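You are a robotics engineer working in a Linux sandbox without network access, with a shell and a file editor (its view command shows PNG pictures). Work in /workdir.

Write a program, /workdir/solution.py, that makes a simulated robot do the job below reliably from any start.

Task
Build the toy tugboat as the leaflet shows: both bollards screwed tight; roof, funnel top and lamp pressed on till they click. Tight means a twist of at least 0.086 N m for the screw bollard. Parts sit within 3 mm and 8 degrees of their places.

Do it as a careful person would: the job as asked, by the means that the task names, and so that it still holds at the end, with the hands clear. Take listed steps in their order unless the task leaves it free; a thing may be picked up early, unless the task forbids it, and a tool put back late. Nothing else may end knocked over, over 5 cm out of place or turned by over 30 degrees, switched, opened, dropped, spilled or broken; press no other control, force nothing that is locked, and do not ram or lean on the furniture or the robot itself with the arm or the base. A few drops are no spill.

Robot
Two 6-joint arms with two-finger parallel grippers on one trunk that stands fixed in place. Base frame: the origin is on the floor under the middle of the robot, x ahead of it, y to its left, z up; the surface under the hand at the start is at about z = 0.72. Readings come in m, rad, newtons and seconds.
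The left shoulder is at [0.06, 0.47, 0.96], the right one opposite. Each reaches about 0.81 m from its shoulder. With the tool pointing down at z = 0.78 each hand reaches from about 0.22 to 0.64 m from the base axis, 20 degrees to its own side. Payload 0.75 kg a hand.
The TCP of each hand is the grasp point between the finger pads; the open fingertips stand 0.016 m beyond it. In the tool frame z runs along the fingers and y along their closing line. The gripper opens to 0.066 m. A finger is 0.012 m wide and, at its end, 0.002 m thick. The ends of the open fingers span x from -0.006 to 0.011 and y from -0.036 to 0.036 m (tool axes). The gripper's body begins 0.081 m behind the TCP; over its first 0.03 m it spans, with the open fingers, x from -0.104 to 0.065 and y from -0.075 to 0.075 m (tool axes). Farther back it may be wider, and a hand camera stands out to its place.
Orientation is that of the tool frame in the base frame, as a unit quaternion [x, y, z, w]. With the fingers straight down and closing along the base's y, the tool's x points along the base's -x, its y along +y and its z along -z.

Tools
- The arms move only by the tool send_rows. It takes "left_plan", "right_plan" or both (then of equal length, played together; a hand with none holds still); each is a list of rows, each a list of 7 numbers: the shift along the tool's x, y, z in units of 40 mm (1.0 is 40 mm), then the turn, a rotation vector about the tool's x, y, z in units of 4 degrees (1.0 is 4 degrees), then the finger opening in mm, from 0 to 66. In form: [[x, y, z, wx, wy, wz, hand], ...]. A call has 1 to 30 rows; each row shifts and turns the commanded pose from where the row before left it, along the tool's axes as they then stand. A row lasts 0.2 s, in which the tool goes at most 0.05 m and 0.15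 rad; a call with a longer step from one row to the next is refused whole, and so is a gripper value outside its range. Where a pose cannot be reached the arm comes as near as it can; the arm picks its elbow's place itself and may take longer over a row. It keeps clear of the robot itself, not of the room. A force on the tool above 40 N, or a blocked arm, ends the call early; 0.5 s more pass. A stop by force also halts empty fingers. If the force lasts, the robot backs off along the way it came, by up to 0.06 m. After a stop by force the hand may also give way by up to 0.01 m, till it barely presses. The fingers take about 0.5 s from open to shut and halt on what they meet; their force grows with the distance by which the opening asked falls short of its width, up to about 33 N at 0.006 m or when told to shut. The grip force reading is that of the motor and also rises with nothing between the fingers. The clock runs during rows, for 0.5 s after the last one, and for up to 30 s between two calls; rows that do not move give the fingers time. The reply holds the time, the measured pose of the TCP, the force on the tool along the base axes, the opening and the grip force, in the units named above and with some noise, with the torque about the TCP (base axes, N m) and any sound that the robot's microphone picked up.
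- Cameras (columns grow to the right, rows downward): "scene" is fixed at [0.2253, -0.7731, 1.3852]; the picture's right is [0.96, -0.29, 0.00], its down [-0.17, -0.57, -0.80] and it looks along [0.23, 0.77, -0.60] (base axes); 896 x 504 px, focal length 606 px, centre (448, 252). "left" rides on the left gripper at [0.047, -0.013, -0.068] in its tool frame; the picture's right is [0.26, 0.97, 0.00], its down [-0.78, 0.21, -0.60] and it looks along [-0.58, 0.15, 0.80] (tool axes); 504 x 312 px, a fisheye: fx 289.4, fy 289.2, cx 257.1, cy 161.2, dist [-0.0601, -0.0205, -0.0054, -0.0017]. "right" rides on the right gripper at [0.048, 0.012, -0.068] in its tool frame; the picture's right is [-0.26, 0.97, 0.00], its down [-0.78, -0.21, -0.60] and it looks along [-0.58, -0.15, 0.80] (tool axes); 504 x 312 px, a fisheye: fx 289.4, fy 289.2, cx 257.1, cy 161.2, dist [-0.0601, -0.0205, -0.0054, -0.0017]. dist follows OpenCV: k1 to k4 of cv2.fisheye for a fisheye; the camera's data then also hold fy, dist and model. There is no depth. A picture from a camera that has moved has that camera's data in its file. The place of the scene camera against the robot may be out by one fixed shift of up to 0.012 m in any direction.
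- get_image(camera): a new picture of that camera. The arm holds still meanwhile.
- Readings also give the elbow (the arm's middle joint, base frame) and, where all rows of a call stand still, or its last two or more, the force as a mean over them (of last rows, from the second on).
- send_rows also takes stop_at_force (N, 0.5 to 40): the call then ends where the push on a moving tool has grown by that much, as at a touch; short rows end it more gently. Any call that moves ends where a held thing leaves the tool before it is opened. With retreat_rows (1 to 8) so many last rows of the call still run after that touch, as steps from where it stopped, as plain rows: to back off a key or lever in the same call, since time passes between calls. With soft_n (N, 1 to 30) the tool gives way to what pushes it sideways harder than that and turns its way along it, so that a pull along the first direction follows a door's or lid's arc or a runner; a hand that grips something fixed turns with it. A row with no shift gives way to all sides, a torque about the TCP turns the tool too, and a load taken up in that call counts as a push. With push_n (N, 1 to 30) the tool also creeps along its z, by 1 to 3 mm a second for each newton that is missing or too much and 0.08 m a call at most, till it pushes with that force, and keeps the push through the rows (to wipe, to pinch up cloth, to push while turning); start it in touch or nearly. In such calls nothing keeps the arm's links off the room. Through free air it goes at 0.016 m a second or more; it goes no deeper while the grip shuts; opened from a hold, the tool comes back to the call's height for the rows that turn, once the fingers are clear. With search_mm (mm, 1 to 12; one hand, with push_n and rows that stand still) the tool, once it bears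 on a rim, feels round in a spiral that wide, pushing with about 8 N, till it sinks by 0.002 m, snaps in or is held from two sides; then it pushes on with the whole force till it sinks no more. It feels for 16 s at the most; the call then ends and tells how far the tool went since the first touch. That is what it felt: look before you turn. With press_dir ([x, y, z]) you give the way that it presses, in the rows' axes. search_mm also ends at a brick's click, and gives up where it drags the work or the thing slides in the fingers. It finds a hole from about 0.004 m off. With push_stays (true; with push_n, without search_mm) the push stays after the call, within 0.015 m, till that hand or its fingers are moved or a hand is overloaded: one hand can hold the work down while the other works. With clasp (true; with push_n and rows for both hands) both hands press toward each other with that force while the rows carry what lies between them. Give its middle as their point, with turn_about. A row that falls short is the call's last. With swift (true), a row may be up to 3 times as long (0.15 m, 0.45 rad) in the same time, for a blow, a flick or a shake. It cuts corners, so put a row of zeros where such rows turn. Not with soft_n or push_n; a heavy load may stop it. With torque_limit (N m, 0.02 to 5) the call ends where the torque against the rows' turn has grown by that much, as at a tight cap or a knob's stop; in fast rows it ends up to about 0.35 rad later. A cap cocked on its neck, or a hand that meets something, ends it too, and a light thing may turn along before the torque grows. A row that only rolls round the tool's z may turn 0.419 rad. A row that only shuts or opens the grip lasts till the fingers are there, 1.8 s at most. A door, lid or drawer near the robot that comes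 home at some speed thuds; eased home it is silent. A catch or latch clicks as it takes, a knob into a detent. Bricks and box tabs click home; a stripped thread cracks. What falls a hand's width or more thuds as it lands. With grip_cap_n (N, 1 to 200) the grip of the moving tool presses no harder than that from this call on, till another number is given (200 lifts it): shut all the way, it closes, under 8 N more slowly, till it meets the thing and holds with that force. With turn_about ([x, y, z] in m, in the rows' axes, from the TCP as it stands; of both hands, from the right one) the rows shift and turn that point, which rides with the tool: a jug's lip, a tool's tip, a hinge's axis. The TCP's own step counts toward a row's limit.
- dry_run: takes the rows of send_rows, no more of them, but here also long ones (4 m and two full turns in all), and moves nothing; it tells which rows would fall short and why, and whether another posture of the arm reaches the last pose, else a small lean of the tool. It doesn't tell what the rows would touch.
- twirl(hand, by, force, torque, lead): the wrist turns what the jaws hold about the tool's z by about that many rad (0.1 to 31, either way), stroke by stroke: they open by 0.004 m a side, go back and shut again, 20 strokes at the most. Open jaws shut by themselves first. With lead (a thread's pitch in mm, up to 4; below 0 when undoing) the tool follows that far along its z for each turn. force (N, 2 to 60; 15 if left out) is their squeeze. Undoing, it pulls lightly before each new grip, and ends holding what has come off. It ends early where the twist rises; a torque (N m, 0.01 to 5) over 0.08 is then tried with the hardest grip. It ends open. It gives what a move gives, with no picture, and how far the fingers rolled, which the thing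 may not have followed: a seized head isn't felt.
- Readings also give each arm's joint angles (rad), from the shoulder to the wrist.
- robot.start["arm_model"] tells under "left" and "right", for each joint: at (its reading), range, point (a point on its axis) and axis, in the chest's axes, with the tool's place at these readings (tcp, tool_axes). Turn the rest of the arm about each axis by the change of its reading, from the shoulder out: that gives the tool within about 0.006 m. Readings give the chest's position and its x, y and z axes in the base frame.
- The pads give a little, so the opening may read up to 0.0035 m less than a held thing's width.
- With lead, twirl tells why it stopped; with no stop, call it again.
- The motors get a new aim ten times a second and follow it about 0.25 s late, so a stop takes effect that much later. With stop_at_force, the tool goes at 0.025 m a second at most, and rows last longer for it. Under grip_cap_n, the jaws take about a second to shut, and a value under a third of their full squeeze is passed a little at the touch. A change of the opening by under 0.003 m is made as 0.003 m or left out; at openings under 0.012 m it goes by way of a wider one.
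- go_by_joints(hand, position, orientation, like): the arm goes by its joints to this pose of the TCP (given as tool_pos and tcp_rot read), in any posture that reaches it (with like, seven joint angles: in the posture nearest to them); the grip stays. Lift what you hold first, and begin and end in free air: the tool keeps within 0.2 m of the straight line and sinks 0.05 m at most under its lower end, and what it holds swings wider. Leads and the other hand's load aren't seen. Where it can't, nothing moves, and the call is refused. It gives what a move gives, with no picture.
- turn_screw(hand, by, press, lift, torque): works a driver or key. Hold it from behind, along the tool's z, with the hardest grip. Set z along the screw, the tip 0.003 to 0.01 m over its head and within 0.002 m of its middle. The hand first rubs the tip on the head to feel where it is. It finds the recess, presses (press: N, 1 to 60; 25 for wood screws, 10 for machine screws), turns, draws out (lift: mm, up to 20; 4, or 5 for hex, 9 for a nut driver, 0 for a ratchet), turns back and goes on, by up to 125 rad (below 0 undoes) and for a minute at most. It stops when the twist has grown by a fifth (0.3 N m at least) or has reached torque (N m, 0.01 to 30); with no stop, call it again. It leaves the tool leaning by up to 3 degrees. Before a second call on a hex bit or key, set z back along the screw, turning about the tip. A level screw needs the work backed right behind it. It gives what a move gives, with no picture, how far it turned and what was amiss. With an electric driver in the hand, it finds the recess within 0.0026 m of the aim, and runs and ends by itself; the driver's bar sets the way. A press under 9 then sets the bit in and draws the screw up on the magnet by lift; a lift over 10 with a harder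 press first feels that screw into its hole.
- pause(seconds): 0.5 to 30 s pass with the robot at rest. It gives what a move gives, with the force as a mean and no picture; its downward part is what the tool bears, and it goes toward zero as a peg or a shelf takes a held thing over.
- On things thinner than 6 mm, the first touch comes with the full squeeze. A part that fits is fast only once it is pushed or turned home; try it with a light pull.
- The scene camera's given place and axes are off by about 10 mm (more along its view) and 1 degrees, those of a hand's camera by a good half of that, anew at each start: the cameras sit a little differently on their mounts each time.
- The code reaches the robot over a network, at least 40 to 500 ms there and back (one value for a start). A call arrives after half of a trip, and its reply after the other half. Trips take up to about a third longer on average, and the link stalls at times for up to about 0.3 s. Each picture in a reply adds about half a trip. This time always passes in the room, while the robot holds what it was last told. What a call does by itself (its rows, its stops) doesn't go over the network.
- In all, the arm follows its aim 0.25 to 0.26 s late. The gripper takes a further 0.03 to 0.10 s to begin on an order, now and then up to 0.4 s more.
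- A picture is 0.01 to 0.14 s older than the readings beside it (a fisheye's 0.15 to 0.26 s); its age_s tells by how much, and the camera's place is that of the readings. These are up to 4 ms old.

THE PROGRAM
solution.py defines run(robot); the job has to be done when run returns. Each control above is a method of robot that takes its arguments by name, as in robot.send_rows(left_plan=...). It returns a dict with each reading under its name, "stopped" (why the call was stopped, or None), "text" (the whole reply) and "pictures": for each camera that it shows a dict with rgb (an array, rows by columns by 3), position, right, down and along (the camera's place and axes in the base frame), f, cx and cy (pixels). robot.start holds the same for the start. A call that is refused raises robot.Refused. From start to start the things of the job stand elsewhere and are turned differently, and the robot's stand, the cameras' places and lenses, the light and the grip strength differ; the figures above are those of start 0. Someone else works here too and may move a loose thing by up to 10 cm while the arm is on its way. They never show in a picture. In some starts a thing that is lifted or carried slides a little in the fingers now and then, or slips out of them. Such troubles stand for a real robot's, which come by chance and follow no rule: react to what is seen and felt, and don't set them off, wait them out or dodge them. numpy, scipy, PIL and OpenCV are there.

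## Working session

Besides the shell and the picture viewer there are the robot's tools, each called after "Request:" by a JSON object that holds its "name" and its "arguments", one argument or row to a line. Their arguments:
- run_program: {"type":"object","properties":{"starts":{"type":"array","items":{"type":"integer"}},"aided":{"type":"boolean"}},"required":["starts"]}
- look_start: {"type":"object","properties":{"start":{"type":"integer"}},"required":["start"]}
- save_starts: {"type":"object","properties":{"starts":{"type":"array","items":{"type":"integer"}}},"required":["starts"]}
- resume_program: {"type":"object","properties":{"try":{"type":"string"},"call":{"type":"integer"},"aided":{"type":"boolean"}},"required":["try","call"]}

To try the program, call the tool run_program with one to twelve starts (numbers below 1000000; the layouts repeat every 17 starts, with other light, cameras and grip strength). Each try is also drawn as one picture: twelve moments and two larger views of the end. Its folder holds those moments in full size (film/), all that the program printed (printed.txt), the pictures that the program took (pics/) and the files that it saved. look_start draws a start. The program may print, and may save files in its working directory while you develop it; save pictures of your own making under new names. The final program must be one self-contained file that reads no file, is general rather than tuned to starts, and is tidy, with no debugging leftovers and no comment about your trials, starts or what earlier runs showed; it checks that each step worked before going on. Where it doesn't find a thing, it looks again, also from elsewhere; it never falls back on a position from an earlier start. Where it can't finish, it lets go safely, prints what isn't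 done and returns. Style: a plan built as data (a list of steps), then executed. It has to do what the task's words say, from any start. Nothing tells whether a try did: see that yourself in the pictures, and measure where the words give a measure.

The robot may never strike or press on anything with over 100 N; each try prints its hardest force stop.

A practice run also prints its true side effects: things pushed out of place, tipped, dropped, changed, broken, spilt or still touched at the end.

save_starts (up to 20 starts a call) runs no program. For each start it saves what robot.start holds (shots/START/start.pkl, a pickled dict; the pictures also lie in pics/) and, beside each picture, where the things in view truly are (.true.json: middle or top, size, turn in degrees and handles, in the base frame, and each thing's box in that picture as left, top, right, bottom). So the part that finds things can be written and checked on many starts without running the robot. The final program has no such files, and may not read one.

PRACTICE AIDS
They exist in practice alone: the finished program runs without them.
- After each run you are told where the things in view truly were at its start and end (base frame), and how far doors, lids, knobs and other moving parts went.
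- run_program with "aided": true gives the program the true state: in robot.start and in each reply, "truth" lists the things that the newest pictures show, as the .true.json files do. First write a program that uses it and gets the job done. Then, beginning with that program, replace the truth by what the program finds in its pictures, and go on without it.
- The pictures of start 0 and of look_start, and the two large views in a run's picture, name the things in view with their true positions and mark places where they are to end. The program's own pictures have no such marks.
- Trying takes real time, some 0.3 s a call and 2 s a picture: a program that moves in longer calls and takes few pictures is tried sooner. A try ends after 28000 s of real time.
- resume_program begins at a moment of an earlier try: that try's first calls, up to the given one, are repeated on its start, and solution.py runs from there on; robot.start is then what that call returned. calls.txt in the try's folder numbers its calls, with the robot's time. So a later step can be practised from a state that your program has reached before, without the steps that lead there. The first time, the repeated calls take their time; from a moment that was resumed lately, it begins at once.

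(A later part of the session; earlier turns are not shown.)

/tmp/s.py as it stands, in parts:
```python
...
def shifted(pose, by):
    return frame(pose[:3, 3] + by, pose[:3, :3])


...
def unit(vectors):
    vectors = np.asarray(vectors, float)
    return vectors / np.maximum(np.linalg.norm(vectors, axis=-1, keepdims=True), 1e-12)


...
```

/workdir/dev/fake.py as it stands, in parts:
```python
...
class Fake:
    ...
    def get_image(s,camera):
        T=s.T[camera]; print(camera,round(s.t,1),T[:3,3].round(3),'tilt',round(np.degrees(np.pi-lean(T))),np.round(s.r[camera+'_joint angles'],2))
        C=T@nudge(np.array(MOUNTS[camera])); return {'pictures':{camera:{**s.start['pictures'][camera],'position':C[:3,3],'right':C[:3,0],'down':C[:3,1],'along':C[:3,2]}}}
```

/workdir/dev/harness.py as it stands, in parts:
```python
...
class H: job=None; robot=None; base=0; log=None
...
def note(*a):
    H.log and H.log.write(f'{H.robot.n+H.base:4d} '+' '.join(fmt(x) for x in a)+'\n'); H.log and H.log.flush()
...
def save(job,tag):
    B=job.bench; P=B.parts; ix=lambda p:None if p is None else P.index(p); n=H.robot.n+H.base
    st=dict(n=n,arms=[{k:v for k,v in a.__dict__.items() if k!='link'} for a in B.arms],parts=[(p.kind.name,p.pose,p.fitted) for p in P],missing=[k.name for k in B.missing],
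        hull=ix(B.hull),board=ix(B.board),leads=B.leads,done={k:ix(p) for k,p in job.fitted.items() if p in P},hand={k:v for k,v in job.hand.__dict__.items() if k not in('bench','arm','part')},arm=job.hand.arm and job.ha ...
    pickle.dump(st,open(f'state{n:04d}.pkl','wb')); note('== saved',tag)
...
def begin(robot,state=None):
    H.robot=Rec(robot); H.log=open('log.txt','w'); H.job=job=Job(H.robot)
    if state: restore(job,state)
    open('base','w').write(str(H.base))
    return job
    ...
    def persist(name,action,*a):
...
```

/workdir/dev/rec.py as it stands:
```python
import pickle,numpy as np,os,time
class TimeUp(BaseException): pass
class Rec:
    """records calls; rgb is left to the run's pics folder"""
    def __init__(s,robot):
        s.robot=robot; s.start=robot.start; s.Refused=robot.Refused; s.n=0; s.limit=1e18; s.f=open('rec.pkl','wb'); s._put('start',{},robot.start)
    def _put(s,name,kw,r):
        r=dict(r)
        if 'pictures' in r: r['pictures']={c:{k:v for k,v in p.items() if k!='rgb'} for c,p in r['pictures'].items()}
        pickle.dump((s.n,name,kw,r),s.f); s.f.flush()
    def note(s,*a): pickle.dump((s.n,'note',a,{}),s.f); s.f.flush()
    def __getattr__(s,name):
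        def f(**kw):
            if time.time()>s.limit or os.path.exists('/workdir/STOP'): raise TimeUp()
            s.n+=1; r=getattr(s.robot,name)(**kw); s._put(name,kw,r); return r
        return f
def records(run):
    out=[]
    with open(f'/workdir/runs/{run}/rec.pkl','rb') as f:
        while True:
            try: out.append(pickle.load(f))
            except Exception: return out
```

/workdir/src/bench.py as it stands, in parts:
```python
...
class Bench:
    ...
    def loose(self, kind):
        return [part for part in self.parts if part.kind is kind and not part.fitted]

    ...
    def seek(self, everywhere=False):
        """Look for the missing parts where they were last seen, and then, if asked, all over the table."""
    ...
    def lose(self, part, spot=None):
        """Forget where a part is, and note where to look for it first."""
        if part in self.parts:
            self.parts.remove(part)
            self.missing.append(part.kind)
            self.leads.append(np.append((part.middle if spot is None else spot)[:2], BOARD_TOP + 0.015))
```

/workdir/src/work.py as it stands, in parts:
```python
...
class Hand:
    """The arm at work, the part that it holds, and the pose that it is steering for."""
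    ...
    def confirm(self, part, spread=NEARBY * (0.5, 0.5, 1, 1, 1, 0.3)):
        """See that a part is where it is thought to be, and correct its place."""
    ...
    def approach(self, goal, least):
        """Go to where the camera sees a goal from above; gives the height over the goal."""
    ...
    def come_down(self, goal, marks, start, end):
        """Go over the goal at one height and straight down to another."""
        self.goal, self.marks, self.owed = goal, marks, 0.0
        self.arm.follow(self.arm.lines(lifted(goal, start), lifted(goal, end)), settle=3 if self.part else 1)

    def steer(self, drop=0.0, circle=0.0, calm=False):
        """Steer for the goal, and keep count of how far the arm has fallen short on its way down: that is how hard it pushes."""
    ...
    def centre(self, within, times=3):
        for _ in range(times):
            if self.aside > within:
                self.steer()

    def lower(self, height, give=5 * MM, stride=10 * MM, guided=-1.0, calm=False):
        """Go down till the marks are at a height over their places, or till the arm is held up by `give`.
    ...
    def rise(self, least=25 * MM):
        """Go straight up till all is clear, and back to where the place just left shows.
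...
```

```bash
cd /workdir; cp final_051.py solution.py; for s in 131 46; do echo == $s; grep -E "push|stroke|found|setback|saved" runs/052_start$s/log.txt | cut -c1-220; done
```

```text
== 131
  78   found red funnel ring 1.40 [445.9 -220.1 734.9] 0.00
  78   found bollard 1.34 [507.6 221.9 738.0] 0.00
  78   found red funnel ring 1.30 [464.0 -267.2 734.9] 0.00
  78   found roof 1.29 [545.8 -244.0 739.1] 0.00
  78   found ballast weight 1.29 [591.4 328.0 737.6] 0.00
  78   found bollard 1.28 [520.6 300.3 738.0] 0.00
  78   found ballast weight 1.26 [605.7 194.0 737.6] 0.00
  78   found lamp 1.25 [430.1 -178.6 735.3] 90.00
  78   found paddle wheel 1.24 [418.6 173.6 751.1] 0.00
  78   found wheelhouse 1.23 [386.0 -192.0 745.7] 0.00
  78   found funnel top 1.22 [659.4 -69.1 736.3] 0.00
  78   found barrel 1.21 [482.8 166.8 741.7] 0.00
  78   found barrel 1.21 [558.6 179.8 741.7] 0.00
  78   found white funnel ring 1.19 [464.0 -329.1 734.9] 0.00
  78   found cabin 1.19 [668.9 -297.8 771.4] 0.00
  78   found pennant 1.16 [386.6 -288.1 736.8] 0.00
  78   found mast 1.11 [383.9 -242.1 761.3] 0.00
  78   found life ring 1.00 [358.5 261.7 733.7] 0.00
  78   found life ring 0.96 [401.4 318.0 733.7] 0.00
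  78 == saved survey
  78 funnel top push right 46.34 [8.0 -34.7 13.9] [3.8 -21.7 0.0] toll 78.77 at [0.3 -1.5 6.7]
  78   stroke 3.30 30.34/0.00 66.00 [ 0.6   1.19  0.75  0.39  0.49 -0.11] part [658.6 -68.5 736.3]
  93   pushed -0.51 12.78 [-1.1 -0.8 0.8]
 106   found funnel top 1.23 [659.3 -68.8 736.3] 0.00
 106 funnel top push right 44.73 [7.7 -34.6 14.2] [3.8 -21.7 0.0] toll 67.98 at [0.3 -1.6 6.7]
 106   stroke 3.30 28.04/0.00 66.00 [0.6  1.21 0.69 0.29 0.54 0.03] part [659.3 -68.8 736.3]
 117   pushed -1.87 1.68 [-5.1 -3.5 1.8]
 130   found funnel top 1.22 [659.1 -70.5 736.3] 0.00
 130 funnel top push right 44.73 [7.7 -34.6 14.2] [3.8 -21.7 0.0] toll 71.35 at [0.3 -1.6 6.7]
 130   stroke 3.30 27.95/0.00 66.00 [0.6  1.2  0.7  0.3  0.53 0.03] part [659.1 -70.5 736.3]
 142   pushed -1.69 1.25 [-1.6 -1.0 -0.3]
 155   found funnel top 1.21 [660.4 -72.3 736.3] 0.00
 155 funnel top push right 44.00 [7.8 -34.5 14.3] [3.8 -21.7 0.0] toll 53.98 at [0.3 -1.8 6.7]
 155   stroke 3.30 21.71/0.00 66.00 [0.62 1.2  0.71 0.19 0.52 0.09] part [660.4 -72.3 736.3]
 167   pushed 0.11 0.97 [-1.6 -1.1 2.7]
 180   found funnel top 1.24 [661.1 -75.9 736.3] 0.00
 180 funnel top push right 43.25 [7.6 -19.7 14.4] [3.8 -21.7 0.0] toll 34.64 at [0.3 -1.8 6.7]
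 180   stroke 3.30 16.94/0.00 36.30 [0.6  1.2  0.72 0.11 0.51 0.33] part [661.1 -75.9 736.3]
 191   pushed 0.22 1.20 [-0.4 -0.3 0.6]
 205   found funnel top 1.25 [662.0 -79.8 736.3] 0.00
 205 funnel top push right 43.02 [7.5 -19.7 14.4] [3.8 -21.7 0.0] toll 36.90 at [0.3 -1.7 6.7]
 205   stroke 3.30 18.40/0.00 36.30 [0.59 1.2  0.72 0.1  0.51 0.42] part [662.0 -79.8 736.3]
 216   pushed 0.10 0.89 [1.7 1.1 0.2]
 230   found funnel top 1.24 [664.1 -81.8 736.3] 0.00
 230 funnel top push right 43.02 [7.5 -19.7 14.4] [3.8 -21.7 0.0] toll 34.92 at [0.3 -1.7 6.7]
 230   stroke 3.30 18.21/0.00 36.30 [0.59 1.2  0.71 0.09 0.52 0.42] part [664.1 -81.8 736.3]
 244   pushed -3.55 3.99 [-2.8 -1.4 0.6]
 258   found funnel top 1.12 [669.3 -104.5 743.9] 90.00
 258 funnel top push right 40.72 [10.3 19.0 7.2] [-13.7 -37.6 0.0] toll 7.70 at [5.1 14.0 15.5]
 258   stroke 7.00 0.98/0.00 36.30 [0.51 1.22 0.68 0.25 0.6  0.63] part [669.3 -104.5 743.9]
 273   pushed -0.51 0.74 [-2.0 -1.4 -1.3]
== 46
  78   found red funnel ring 1.40 [463.7 -266.6 734.9] 0.00
  78   found roof 1.39 [545.7 -243.5 739.1] 0.00
  78   found red funnel ring 1.39 [445.7 -219.6 734.9] 0.00
  78   found white funnel ring 1.31 [463.6 -328.4 734.9] 0.00
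  78   found bollard 1.31 [507.1 222.4 738.0] 0.00
  78   found bollard 1.28 [520.0 300.6 738.0] 0.00
  78   found ballast weight 1.28 [605.2 194.4 737.6] 0.00
  78   found pennant 1.25 [386.3 -287.5 736.8] 0.00
  78   found lamp 1.24 [429.7 -178.0 735.3] 90.00
  78   found ballast weight 1.24 [591.0 328.3 737.6] 0.00
  78   found barrel 1.23 [482.3 167.2 741.7] 0.00
  78   found wheelhouse 1.22 [385.9 -191.6 745.7] 0.00
  78   found paddle wheel 1.22 [418.1 174.2 751.1] 0.00
  78   found cabin 1.20 [668.7 -297.4 771.4] 0.00
  78   found barrel 1.19 [558.2 180.2 741.7] 0.00
  78   found funnel top 1.19 [659.2 -68.4 736.3] 0.00
  78   found mast 1.15 [383.8 -241.6 761.3] 0.00
  78   found life ring 1.05 [400.8 318.2 733.7] 0.00
  78   found life ring 0.99 [358.0 262.3 733.7] 0.00
  78 == saved survey
  78 funnel top push right 46.48 [7.8 -34.7 14.1] [-3.8 -21.7 0.0] toll 89.59 at [-0.2 -1.4 6.7]
  78   stroke 3.30 62.96/0.00 66.00 [ 0.57  1.21  0.69  0.51  0.58 -0.19] part [658.5 -67.9 736.3]
  94   pushed 1.68 3.50 [3.6 2.8 4.3]
 107   found funnel top 1.26 [658.4 -70.1 736.3] 0.00
 107 funnel top push right 44.73 [7.7 -34.6 14.2] [3.8 -21.7 0.0] toll 69.12 at [0.3 -1.6 6.7]
 107   stroke 3.30 28.02/0.00 66.00 [0.6  1.21 0.69 0.3  0.53 0.02] part [658.4 -70.1 736.3]
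 118   pushed -1.48 0.38 [-2.2 -2.8 1.1]
 131   found funnel top 1.24 [658.5 -72.5 736.3] 0.00
 131 funnel top push right 44.73 [7.7 -34.6 14.2] [3.8 -21.7 0.0] toll 50.49 at [0.3 -1.6 6.7]
 131   stroke 3.30 27.88/0.00 66.00 [0.6  1.19 0.72 0.31 0.52 0.02] part [658.5 -72.5 736.3]
 142   pushed -1.14 0.43 [-5.2 -3.5 2.5]
 155   found funnel top 1.24 [657.3 -75.2 736.3] 0.00
 155 funnel top push right 44.73 [7.7 -34.6 14.2] [-0.0 -22.0 0.0] toll 62.92 at [0.0 -1.6 6.7]
 155   stroke 3.30 35.58/0.00 66.00 [0.6  1.18 0.76 0.32 0.5  0.  ] part [657.3 -75.2 736.3]
 167   pushed -0.73 1.06 [1.7 0.6 3.6]
 180   found funnel top 1.29 [657.6 -79.5 736.3] 0.00
 180 funnel top push right 38.30 [-0.7 34.3 14.4] [-11.0 -19.1 0.0] toll 37.41 at [-1.1 -1.9 6.5]
 180   stroke 3.30 27.71/0.00 66.00 [0.57 1.2  0.71 0.37 0.7  2.56] part [657.6 -79.5 736.3]
 192   pushed -1.12 0.97 [-2.3 -0.5 3.5]
 205   found funnel top 1.25 [656.5 -81.0 736.3] 0.00
 205 funnel top push right 38.30 [-0.7 34.3 14.4] [3.8 -21.7 0.0] toll 40.06 at [0.4 -2.1 6.5]
 205   stroke 3.30 27.24/0.00 66.00 [0.57 1.18 0.74 0.38 0.68 2.55] part [656.5 -81.0 736.3]
 215   pushed -0.82 1.63 [-0.7 0.2 -0.3]
 228   found funnel top 1.29 [656.1 -82.9 736.3] 0.00
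 228 funnel top push right 30.09 [0.3 -34.0 15.1] [-0.0 -22.0 0.0] toll 12.56 at [0.0 -2.7 6.6]
 228   stroke 3.30 1.00/0.00 66.00 [ 0.6   1.2   0.68 -0.26  0.78 -2.5 ] part [656.1 -82.9 736.3]
 239   pushed -0.93 0.79 [1.3 0.4 -0.1]
 252   found funnel top 1.34 [653.7 -86.0 736.3] 0.00
 252 funnel top push right 30.90 [0.4 -19.1 15.2] [-0.0 -22.0 0.0] toll 16.81 at [0.0 -2.5 6.6]
 252   stroke 3.30 1.00/0.00 36.30 [ 0.58  1.2   0.68 -0.12  0.74 -2.61] part [653.7 -86.0 736.3]
 265   pushed -0.43 0.53 [-1.2 -0.9 -0.2]
```

```bash
cd /workdir; ls runs/052_start46/s*.jpg runs/052_start131/s*.jpg | xargs -n1 basename | tr '\n' ' '; awk '$1>=228 && $1<=266' runs/052_start46/log.txt | cut -c1-200; python3 - <<'E'
import glob,cv2,numpy as np
fs=sorted(glob.glob('/workdir/runs/052_start46/s0*.jpg'))[-6:]+sorted(glob.glob('/workdir/runs/052_start131/s0*.jpg'))[-8:-2]
ims=[]
for f in fs:
    im=cv2.imread(f); im=(255*(im/255.)**0.6).astype(np.uint8); cv2.putText(im,f.split('start')[1],(5,20),0,0.6,(0,255,255),1); ims.append(im)
cv2.imwrite('/workdir/v/a.png',np.vstack([np.hstack(ims[i:i+4]) for i in range(0,12,4)]))
E
```

```text
s0089_down.jpg s0094_end.jpg s0113_down.jpg s0118_end.jpg s0138_down.jpg s0143_end.jpg s0163_down.jpg s0168_end.jpg s0187_down.jpg s0192_end.jpg s0212_down.jpg s0217_end.jpg s0240_down.jpg s0245_end.jpg s0266_down.jpg s0274_end.jpg s0090_down.jpg s0095_end.jpg s0114_down.jpg s0119_end.jpg s0138_down.jpg s0143_end.jpg s0163_down.jpg s0168_end.jpg s0188_down.jpg s0193_end.jpg s0211_down.jpg s0216_end.jpg s0235_down.jpg s0240_end.jpg s0261_down.jpg s0266_end.jpg  228   seek [659.9 -102.0 743.0] [funnel top] o0228 o0228 o0228
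 228   found funnel top 1.29 [656.1 -82.9 736.3] 0.00
 228 funnel top push right 30.09 [0.3 -34.0 15.1] [-0.0 -22.0 0.0] toll 12.56 at [0.0 -2.7 6.6]
 228   stroke 3.30 1.00/0.00 66.00 [ 0.6   1.2   0.68 -0.26  0.78 -2.5 ] part [656.1 -82.9 736.3]
 231   look 0.82 trim [-1.1 0.5 0.0 -0.2 -0.1 0.0] part 0.98/223 [-0.4 0.3 -0.0 -0.0 -0.0 0.0] None/boat/[1.2 -0.4 -1.1] o0231
 233     steer 10.00 0.00 [0.7 0.8 2.2] 1.11 owed 1.36 F [0.6 0.0 0.7]
 234     steer 1.50 0.00 [-1.0 1.1 0.5] 1.49 owed 0.00 F [-1.6 -2.4 1.8]
 235    snap down [ 0.6   1.2   0.68 -0.26  0.78 -2.5 ] [ 0.6   1.18  0.67 -0.26  0.78 -2.5 ]
 236     steer 0.52 0.00 [0.1 2.2 -1.0] 2.18 owed 0.00 F [1.0 -0.3 0.3]
 237     steer -0.96 0.00 [-0.3 3.8 -1.3] 3.82 owed 0.00 F [1.7 -0.6 4.5]
 238     steer -1.32 0.00 [-0.5 3.7 -0.3] 3.69 owed 0.00 F [1.9 1.4 -0.3]
 239     steer -0.28 0.00 [0.1 0.8 -0.9] 0.79 owed 0.00 F [1.3 0.4 -0.1]
 239   pushed -0.93 0.79 [1.3 0.4 -0.1]
 240    snap end [ 0.6   1.2   0.64 -0.37  0.9  -2.44] [ 0.6   1.18  0.64 -0.37  0.9  -2.44]
 241   rose 28.64 of 30.00 [6025.8 11532.3 6480.3 -202.7 539.5 -1407.3]
 252   seek [655.7 -104.6 743.0] [funnel top] o0252 o0252 o0252
 252   found funnel top 1.34 [653.7 -86.0 736.3] 0.00
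 252 funnel top push right 30.90 [0.4 -19.1 15.2] [-0.0 -22.0 0.0] toll 16.81 at [0.0 -2.5 6.6]
 252   stroke 3.30 1.00/0.00 36.30 [ 0.58  1.2   0.68 -0.12  0.74 -2.61] part [653.7 -86.0 736.3]
 256   look 0.81 trim [-0.8 0.5 0.3 -0.1 -0.1 0.1] part 0.96/214 [-0.2 0.4 0.0 0.0 0.0 -0.0] None/boat/[0.7 -0.5 -1.1] o0256
 258     steer 0.00 0.00 [0.4 -0.3 11.9] 0.52 owed 0.00 F [0.9 1.2 1.1]
 259     steer 10.00 0.00 [0.1 -0.4 3.0] 0.41 owed 1.15 F [-2.4 -0.7 0.9]
 260     steer 1.89 0.00 [-0.5 -1.4 -0.4] 1.47 owed 0.00 F [-5.1 -2.7 2.1]
 261    snap down [ 0.58  1.19  0.69 -0.12  0.75 -2.61] [ 0.58  1.18  0.69 -0.12  0.74 -2.61]
 262     steer -0.36 0.00 [0.5 1.8 -1.1] 1.92 owed 0.00 F [1.8 1.3 1.5]
 263     steer -1.09 0.00 [0.0 2.0 -0.3] 1.98 owed 0.00 F [-1.6 -0.7 0.3]
 264     steer -0.31 0.00 [-2.4 5.5 -0.9] 5.99 owed 0.00 F [-4.3 -2.1 1.5]
 265     steer -0.93 0.00 [0.0 0.5 -0.4] 0.53 owed 0.00 F [-1.2 -0.9 -0.2]
 265   pushed -0.43 0.53 [-1.2 -0.9 -0.2]
 266    snap end [ 0.56  1.2   0.66 -0.15  0.85 -2.61] [ 0.56  1.18  0.65 -0.14  0.84 -2.61]
```

View /workdir/v/a.png

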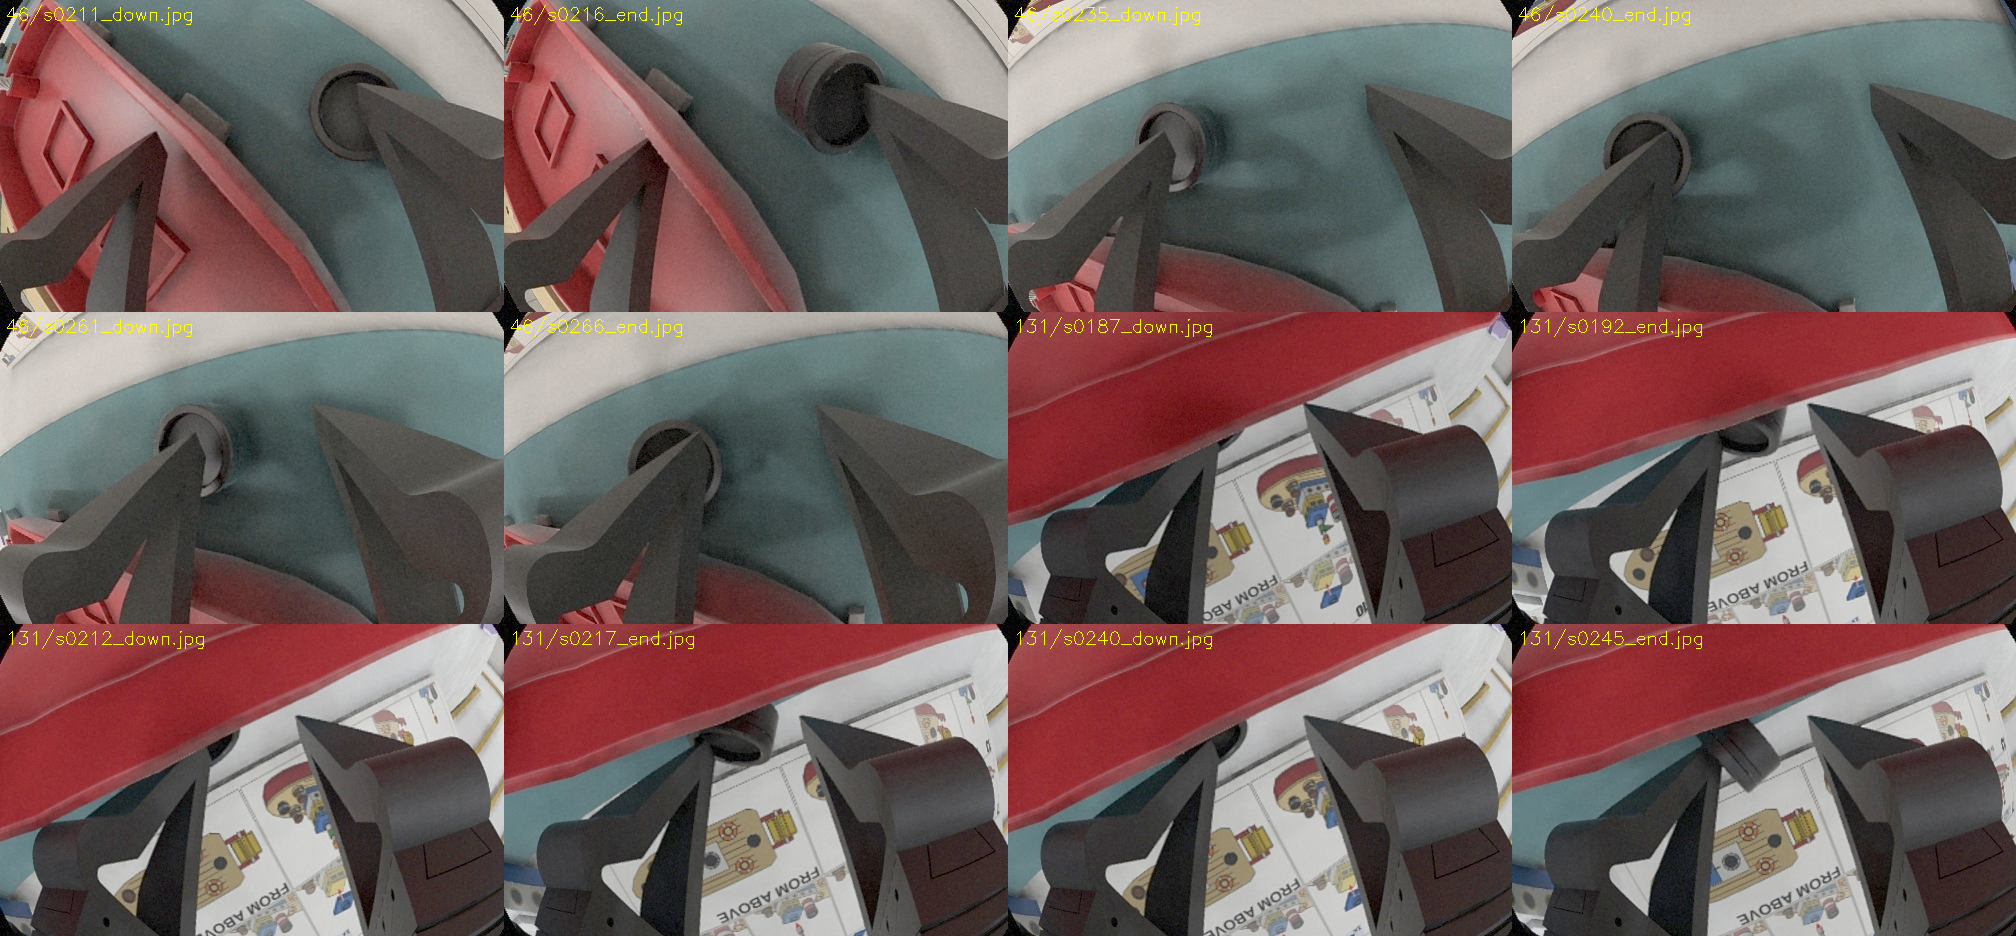

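```bash
cd /workdir; rm -rf /tmp/variant_*; cat > solution.py <<'E'
import sys; sys.path[:0]=['/workdir/dev']
from harness import *
def run(robot):
    for variant in range(99):
        try: os.mkdir(f'/tmp/variant_{variant}'); break
        except FileExistsError: pass
    job=begin(robot); H.robot.limit=time.time()+11*60; note('VARIANT',variant)
    def snap(self,tag):
        pic=self.arm.link.robot.get_image(camera=self.arm.side)['pictures'][self.arm.side]
        cv2.imwrite(f's{H.robot.n:04d}_{tag}.jpg',np.asarray(pic['rgb'])[...,::-1]); note('   snap',tag,str(self.arm.joints.round(3)),str(self.arm.aim.round(3)))
    real=Hand.push
    def push(self,part,stroke):
        note('  stroke',stroke.depth/MM,stroke.extra[0],stroke.extra[1]/MM,stroke.opening/MM,'part',part.middle/MM)
        if not stroke.extra[1]: return real(self,part,stroke)
        press=variant%2==0
        shift=stroke.shift*(1 if press else 1.45)
        arm, before, count = stroke.arm, part.middle, int(np.linalg.norm(shift) / (8 * MM)) + 1
        self.arm, arm.grip = arm, stroke.opening
        height = self.approach(stroke.tool, PICK_RISE)
        self.confirm(part)
        arm.shunned.append(stroke.tool)
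        back=-unit(shift)*3*MM*press
        self.come_down(shifted(stroke.tool, part.middle - before+back), stroke.tip[None], height, stroke.depth + 8 * MM)
        self.centre(1.2 * MM)
        self.lower(-5*MM if press else 0.0, 3*MM, 6*MM) if press else self.lower(0.0)
        snap(self,'down')
        for k,ahead in enumerate([shift / count] * count + [0]):
            self.goal = shifted(self.goal, ahead)
            if press: self.steer(max(3.5*MM-self.owed,0))
            else: self.steer(min(self.height+min(max(k-1,0)*2*MM,4*MM), 5 * MM - self.owed))
            if k==1: snap(self,'mid')
        note('  pushed', self.height / MM, self.aside / MM, arm.force)
        snap(self,'end')
        self.bench.lose(part, part.middle + stroke.shift)
        self.rise(PICK_RISE)
        self.bench.seek()
        if all(np.linalg.norm(other.middle - part.middle) > 5 * MM for other in self.bench.loose(part.kind)):
            arm.shunned.pop()
    Hand.push=push
    try:
        job.persist('survey',job.survey); save(job,'survey')
        job.persist('clearing the way',job.clear_the_way); save(job,'clear')
    except TimeUp: print('TIME UP')
E
```

```text
(no output)
```

Request:
{"name": "run_program", "arguments": {
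  "starts": [131,46,63,80],
  "aided": true
}}

```text
start 131: the program ran to its end; ended at 409 s after 188 calls; force stops 0; side effects: none; picture: runs/053_start131/film.png
truly, at the start (base frame, m): ballast weight middle [0.583, 0.328, 0.738], turned 35.0 degrees; ballast weight middle [0.597, 0.194, 0.738], turned 165.0 degrees; toy tug deck middle [0.405, -0.015, 0.737], turned -89.0 degrees; toy tug cabin middle [0.66, -0.298, 0.771], turned 9.0 degrees; wheelhouse middle [0.377, -0.192, 0.746], turned 6.0 degrees; red funnel ring middle [0.437, -0.22, 0.735], turned -82.0 degrees; white funnel ring middle [0.455, -0.329, 0.735], turned -89.0 degrees; red funnel ring middle [0.455, -0.267, 0.735], turned -95.0 degrees; toy mast middle [0.375, -0.242, 0.761], turned -83.0 degrees; pennant middle [0.378, -0.288, 0.737], turned 0.0 degrees; life ring middle [0.393, 0.318, 0.733], turned -174.0 degrees; toy barrel middle [0.55, 0.18, 0.742], turned 100.0 degrees; life ring middle [0.35, 0.262, 0.733], turned -70.0 degrees; toy barrel middle [0.474, 0.167, 0.742], turned 50.0 degrees; paddle wheel middle [0.41, 0.174, 0.751], turned -176.0 degrees; screw bollard middle [0.512, 0.3, 0.738], turned -44.0 degrees
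truly, at the end (base frame, m): ballast weight middle [0.583, 0.328, 0.738], turned 35.0 degrees; ballast weight middle [0.597, 0.194, 0.738], turned 165.0 degrees; toy tug deck middle [0.405, -0.015, 0.737], turned -89.0 degrees; toy tug cabin middle [0.66, -0.298, 0.771], turned 9.0 degrees; wheelhouse middle [0.377, -0.192, 0.746], turned 6.0 degrees; red funnel ring middle [0.437, -0.22, 0.735], turned -82.0 degrees; white funnel ring middle [0.455, -0.329, 0.735], turned -89.0 degrees; red funnel ring middle [0.455, -0.267, 0.735], turned -95.0 degrees; toy mast middle [0.375, -0.242, 0.761], turned -83.0 degrees; life ring middle [0.393, 0.318, 0.733], turned -174.0 degrees; toy barrel middle [0.55, 0.18, 0.742], turned 100.0 degrees; life ring middle [0.35, 0.262, 0.733], turned -70.0 degrees; toy barrel middle [0.474, 0.167, 0.742], turned 50.0 degrees; paddle wheel middle [0.41, 0.174, 0.751], turned -176.0 degrees; screw bollard middle [0.512, 0.3, 0.738], turned -44.0 degrees; screw bollard middle [0.499, 0.222, 0.738], turned 131.0 degrees
TIME UP

start 46: the program ran to its end; ended at 394 s after 180 calls; force stops 0; side effects: none; picture: runs/053_start46/film.png
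truly, at the start (base frame, m): ballast weight middle [0.583, 0.328, 0.738], turned 35.0 degrees; ballast weight middle [0.597, 0.194, 0.738], turned 165.0 degrees; toy tug deck middle [0.405, -0.015, 0.737], turned -89.0 degrees; toy tug cabin middle [0.66, -0.298, 0.771], turned 9.0 degrees; wheelhouse middle [0.377, -0.192, 0.746], turned 6.0 degrees; red funnel ring middle [0.437, -0.22, 0.735], turned -82.0 degrees; white funnel ring middle [0.455, -0.329, 0.735], turned -89.0 degrees; red funnel ring middle [0.455, -0.267, 0.735], turned -95.0 degrees; toy mast middle [0.375, -0.242, 0.761], turned -83.0 degrees; pennant middle [0.378, -0.288, 0.737], turned 0.0 degrees; life ring middle [0.393, 0.318, 0.733], turned -174.0 degrees; toy barrel middle [0.55, 0.18, 0.742], turned 100.0 degrees; life ring middle [0.35, 0.262, 0.733], turned -70.0 degrees; toy barrel middle [0.474, 0.167, 0.742], turned 50.0 degrees; paddle wheel middle [0.41, 0.174, 0.751], turned -176.0 degrees; screw bollard middle [0.512, 0.3, 0.738], turned -44.0 degrees
truly, at the end (base frame, m): ballast weight middle [0.583, 0.328, 0.738], turned 35.0 degrees; ballast weight middle [0.597, 0.194, 0.738], turned 165.0 degrees; toy tug deck middle [0.405, -0.015, 0.737], turned -89.0 degrees; toy tug cabin middle [0.66, -0.298, 0.771], turned 9.0 degrees; wheelhouse middle [0.377, -0.192, 0.746], turned 6.0 degrees; red funnel ring middle [0.437, -0.22, 0.735], turned -82.0 degrees; white funnel ring middle [0.455, -0.329, 0.735], turned -89.0 degrees; red funnel ring middle [0.455, -0.267, 0.735], turned -95.0 degrees; toy mast middle [0.375, -0.242, 0.761], turned -83.0 degrees; pennant middle [0.378, -0.288, 0.737], turned 0.0 degrees; life ring middle [0.393, 0.318, 0.733], turned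 -174.0 degrees; toy barrel middle [0.55, 0.18, 0.742], turned 100.0 degrees; life ring middle [0.35, 0.262, 0.733], turned -70.0 degrees; toy barrel middle [0.474, 0.167, 0.742], turned 50.0 degrees; paddle wheel middle [0.41, 0.174, 0.751], turned -176.0 degrees; screw bollard middle [0.512, 0.3, 0.738], turned -44.0 degrees
clearing the way: the finger did not get down to the funnel top
TIME UP

start 63: the program ran to its end; ended at 404 s after 185 calls; force stops 0; side effects: none; picture: runs/053_start63/film.png
truly, at the start (base frame, m): ballast weight middle [0.583, 0.328, 0.738], turned 35.0 degrees; ballast weight middle [0.597, 0.194, 0.738], turned 165.0 degrees; toy tug deck middle [0.405, -0.015, 0.737], turned -89.0 degrees; toy tug cabin middle [0.66, -0.298, 0.771], turned 9.0 degrees; wheelhouse middle [0.377, -0.192, 0.746], turned 6.0 degrees; red funnel ring middle [0.437, -0.22, 0.735], turned -82.0 degrees; white funnel ring middle [0.455, -0.329, 0.735], turned -89.0 degrees; red funnel ring middle [0.455, -0.267, 0.735], turned -95.0 degrees; toy mast middle [0.375, -0.242, 0.761], turned -83.0 degrees; pennant middle [0.378, -0.288, 0.737], turned 0.0 degrees; life ring middle [0.393, 0.318, 0.733], turned -174.0 degrees; toy barrel middle [0.55, 0.18, 0.742], turned 100.0 degrees; life ring middle [0.35, 0.262, 0.733], turned -70.0 degrees; toy barrel middle [0.474, 0.167, 0.742], turned 50.0 degrees; paddle wheel middle [0.41, 0.174, 0.751], turned -176.0 degrees; screw bollard middle [0.512, 0.3, 0.738], turned -44.0 degrees
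truly, at the end (base frame, m): ballast weight middle [0.583, 0.328, 0.738], turned 35.0 degrees; ballast weight middle [0.597, 0.194, 0.738], turned 165.0 degrees; toy tug deck middle [0.405, -0.015, 0.737], turned -89.0 degrees; toy tug cabin middle [0.66, -0.298, 0.771], turned 9.0 degrees; wheelhouse middle [0.377, -0.192, 0.746], turned 6.0 degrees; red funnel ring middle [0.437, -0.22, 0.735], turned -82.0 degrees; white funnel ring middle [0.455, -0.329, 0.735], turned -89.0 degrees; red funnel ring middle [0.455, -0.267, 0.735], turned -95.0 degrees; toy mast middle [0.375, -0.242, 0.761], turned -83.0 degrees; pennant middle [0.378, -0.288, 0.737], turned 0.0 degrees; life ring middle [0.393, 0.318, 0.733], turned -174.0 degrees; toy barrel middle [0.55, 0.18, 0.742], turned 100.0 degrees; life ring middle [0.35, 0.262, 0.733], turned -70.0 degrees; toy barrel middle [0.474, 0.167, 0.742], turned 50.0 degrees; paddle wheel middle [0.41, 0.174, 0.751], turned -176.0 degrees; screw bollard middle [0.512, 0.3, 0.738], turned -44.0 degrees
TIME UP

start 80: the program ran to its end; ended at 406 s after 184 calls; force stops 0; side effects: none; picture: runs/053_start80/film.png
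truly, at the start (base frame, m): ballast weight middle [0.583, 0.328, 0.738], turned 35.0 degrees; ballast weight middle [0.597, 0.194, 0.738], turned 165.0 degrees; toy tug deck middle [0.405, -0.015, 0.737], turned -89.0 degrees; toy tug cabin middle [0.66, -0.298, 0.771], turned 9.0 degrees; wheelhouse middle [0.377, -0.192, 0.746], turned 6.0 degrees; red funnel ring middle [0.437, -0.22, 0.735], turned -82.0 degrees; white funnel ring middle [0.455, -0.329, 0.735], turned -89.0 degrees; red funnel ring middle [0.455, -0.267, 0.735], turned -95.0 degrees; toy mast middle [0.375, -0.242, 0.761], turned -83.0 degrees; pennant middle [0.378, -0.288, 0.737], turned 0.0 degrees; life ring middle [0.393, 0.318, 0.733], turned -174.0 degrees; toy barrel middle [0.55, 0.18, 0.742], turned 100.0 degrees; life ring middle [0.35, 0.262, 0.733], turned -70.0 degrees; toy barrel middle [0.474, 0.167, 0.742], turned 50.0 degrees; paddle wheel middle [0.41, 0.174, 0.751], turned -176.0 degrees; screw bollard middle [0.512, 0.3, 0.738], turned -44.0 degrees
truly, at the end (base frame, m): ballast weight middle [0.583, 0.328, 0.738], turned 35.0 degrees; ballast weight middle [0.597, 0.194, 0.738], turned 165.0 degrees; toy tug deck middle [0.405, -0.015, 0.737], turned -89.0 degrees; toy tug cabin middle [0.66, -0.298, 0.771], turned 9.0 degrees; wheelhouse middle [0.377, -0.192, 0.746], turned 6.0 degrees; red funnel ring middle [0.437, -0.22, 0.735], turned -82.0 degrees; white funnel ring middle [0.455, -0.329, 0.735], turned -89.0 degrees; red funnel ring middle [0.455, -0.267, 0.735], turned -95.0 degrees; toy mast middle [0.375, -0.242, 0.761], turned -83.0 degrees; pennant middle [0.378, -0.288, 0.737], turned 0.0 degrees; life ring middle [0.393, 0.318, 0.733], turned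 -174.0 degrees; toy barrel middle [0.55, 0.18, 0.742], turned 100.0 degrees; life ring middle [0.35, 0.262, 0.733], turned -70.0 degrees; toy barrel middle [0.474, 0.167, 0.742], turned 50.0 degrees; paddle wheel middle [0.41, 0.174, 0.751], turned -176.0 degrees; screw bollard middle [0.512, 0.3, 0.738], turned -44.0 degrees
```

```bash
cd /workdir; cp final_051.py solution.py; for s in 131 46 63 80; do echo == $s; grep -E "VARIANT|push|stroke|found funnel|setback|saved" runs/053_start$s/log.txt | cut -c1-200; done; python3 - <<'E'
import glob,cv2,numpy as np
rows=[]
for s in (131,46,63,80):
    fs=sorted(glob.glob(f'/workdir/runs/053_start{s}/s0*.jpg'))[:6]
    ims=[]
    for f in fs:
        im=cv2.imread(f); im=(255*(im/255.)**0.6).astype(np.uint8)[0:230,100:440].copy(); cv2.putText(im,f.split('start')[1],(5,220),0,0.55,(0,255,255),1); ims.append(im)
    ims+=[np.zeros((230,340,3),np.uint8)]*(6-len(ims)); rows.append(np.hstack(ims))
cv2.imwrite('/workdir/v/a.png',np.vstack(rows))
E
```

```text
== 131
   0 VARIANT 2
  78   found funnel top 1.23 [659.5 -68.9 736.3] 0.00
  78 == saved survey
  78 funnel top push right 48.47 [8.0 -34.9 13.7] [3.8 -21.7 0.0] toll 85.34 at [0.2 -1.0 6.7]
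  78   stroke 3.30 50.21 4.30 66.00 part [658.7 -68.2 736.3]
  97   pushed -0.60 7.76 [0.8 2.9 6.4]
 110   found funnel top 1.20 [657.1 -72.0 736.3] 0.00
 110 funnel top push right 44.73 [7.7 -34.6 14.2] [3.8 -21.7 0.0] toll 67.82 at [0.3 -1.6 6.7]
 110   stroke 3.30 27.95 4.30 66.00 part [657.1 -72.0 736.3]
 124   pushed -3.31 11.91 [-0.2 0.4 0.3]
 137   found funnel top 1.06 [660.4 -99.0 743.9] 90.00
 137 funnel top push right 51.87 [11.7 -41.8 0.1] [-25.7 -30.6 0.0] toll 8.18 at [13.1 15.6 13.2]
 137   stroke 7.00 0.00 0.00 66.00 part [660.4 -99.0 743.9]
 150   pushed 4.57 1.79 [2.8 1.6 1.3]
 162   found funnel top 1.18 [648.5 -102.6 743.9] 90.00
 162 funnel top push right 31.05 [-4.6 -33.9 6.6] [-13.7 -37.6 0.0] toll 3.33 at [6.0 16.4 15.8]
 162   stroke 7.00 0.01 0.00 66.00 part [648.5 -102.6 743.9]
 175   pushed -1.99 0.87 [-3.4 -1.4 -0.5]
 187   found funnel top 1.32 [645.8 -125.4 736.3] 180.00
 187 funnel top push right 29.88 [-3.7 -18.7 9.3] [-13.7 -37.6 0.0] toll 3.98 at [6.3 17.2 8.1]
 187   stroke 5.00 0.05 0.00 36.30 part [645.8 -125.4 736.3]
== 46
   0 VARIANT 0
  78   found funnel top 1.18 [659.3 -68.6 736.3] 0.00
  78 == saved survey
  78 funnel top push right 46.48 [7.8 -34.7 14.1] [-3.8 -21.7 0.0] toll 89.58 at [-0.2 -1.4 6.7]
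  78   stroke 3.30 62.96 4.30 66.00 part [658.5 -68.1 736.3]
  95   pushed 3.96 8.70 [7.1 8.2 7.0]
 108   found funnel top 1.27 [657.5 -69.4 736.3] 0.00
 108 funnel top push right 48.47 [8.0 -34.9 13.7] [-0.0 -22.0 0.0] toll 101.77 at [0.0 -1.0 6.7]
 108   stroke 3.30 62.60 4.30 66.00 part [657.5 -69.4 736.3]
 123   pushed 0.15 2.68 [-1.2 0.8 8.3]
 136   found funnel top 1.20 [657.0 -71.1 736.3] 0.00
 136 funnel top push right 44.73 [7.7 -34.6 14.2] [3.8 -21.7 0.0] toll 71.48 at [0.3 -1.6 6.7]
 136   stroke 3.30 28.01 4.30 66.00 part [657.0 -71.1 736.3]
 151   pushed -2.63 11.25 [-0.6 -0.6 1.8]
 164   found funnel top 1.15 [661.5 -98.8 743.9] 90.00
 164 funnel top push right 48.88 [11.7 -8.8 0.1] [-20.0 -34.6 0.0] toll 7.95 at [9.7 16.9 13.5]
 164   stroke 7.00 0.00 0.00 0.00 part [661.5 -98.8 743.9]
 169 !! setback clearing the way the finger did not get down to the funnel top
 172 funnel top push right 50.60 [11.7 -41.8 0.1] [-13.7 -37.6 0.0] toll 8.77 at [6.3 17.4 13.5]
 172   stroke 7.00 0.00 0.00 66.00 part [661.7 -97.7 743.9]
== 63
   0 VARIANT 3
  78   found funnel top 1.20 [660.2 -68.3 736.3] 0.00
  78 == saved survey
  78 funnel top push right 46.48 [7.8 -34.7 14.1] [-3.8 -21.7 0.0] toll 89.59 at [-0.2 -1.4 6.7]
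  78   stroke 3.30 62.96 4.30 66.00 part [659.1 -67.9 736.3]
  93   pushed 3.15 2.97 [3.2 4.1 4.8]
 106   found funnel top 1.19 [657.9 -67.7 736.3] 0.00
 106 funnel top push right 48.47 [8.0 -34.9 13.7] [-0.0 -22.0 0.0] toll 81.55 at [0.0 -1.0 6.7]
 106   stroke 3.30 62.73 4.30 66.00 part [657.9 -67.7 736.3]
 119   pushed -2.89 3.72 [-1.9 -0.7 2.7]
 132   found funnel top 1.18 [660.4 -70.1 736.3] 0.00
 132 funnel top push right 44.73 [7.7 -34.6 14.2] [3.8 -21.7 0.0] toll 51.23 at [0.3 -1.6 6.7]
 132   stroke 3.30 27.96 4.30 66.00 part [660.4 -70.1 736.3]
 146   pushed -4.42 0.68 [0.1 0.4 0.8]
 159   found funnel top 1.10 [668.7 -96.8 743.9] 90.00
 159 funnel top push right 39.62 [9.7 18.7 9.9] [-25.7 -30.6 0.0] toll 9.31 at [12.5 14.8 15.5]
 159   stroke 5.00 1.36 0.00 36.30 part [668.7 -96.8 743.9]
 172   pushed -3.38 1.06 [3.4 1.4 -1.1]
 185   found funnel top 1.09 [631.5 -97.0 743.9] 90.00
 185 funnel top push right 27.75 [10.2 33.8 7.7] [-13.7 -37.6 0.0] toll 4.38 at [5.1 13.9 15.5]
 185   stroke 7.00 0.00 0.00 66.00 part [631.5 -97.0 743.9]
== 80
   0 VARIANT 1
  78   found funnel top 1.17 [659.4 -68.2 736.3] 0.00
  78 == saved survey
  78 funnel top push right 46.48 [7.8 -34.7 14.1] [-3.8 -21.7 0.0] toll 89.57 at [-0.2 -1.4 6.7]
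  78   stroke 3.30 62.97 4.30 66.00 part [658.5 -67.8 736.3]
  95   pushed 2.53 5.74 [8.4 7.7 3.0]
 108   found funnel top 1.28 [661.2 -70.0 736.3] 0.00
 108 funnel top push right 46.01 [8.0 -34.6 14.1] [3.8 -21.7 0.0] toll 51.90 at [0.3 -1.7 6.7]
 108   stroke 3.30 31.34 4.30 66.00 part [661.2 -70.0 736.3]
 121   pushed -3.92 0.86 [1.0 -0.7 1.9]
 134   found funnel top 1.12 [660.0 -95.3 743.9] 90.00
 134 funnel top push right 51.87 [11.7 -41.8 0.1] [-13.7 -37.6 0.0] toll 7.63 at [6.3 17.4 13.2]
 134   stroke 7.00 0.00 0.00 66.00 part [660.0 -95.3 743.9]
 149   pushed 1.67 1.53 [-0.7 -0.3 -1.2]
 161   found funnel top 1.34 [672.3 -122.0 736.3] 180.00
 184 == saved clear
```

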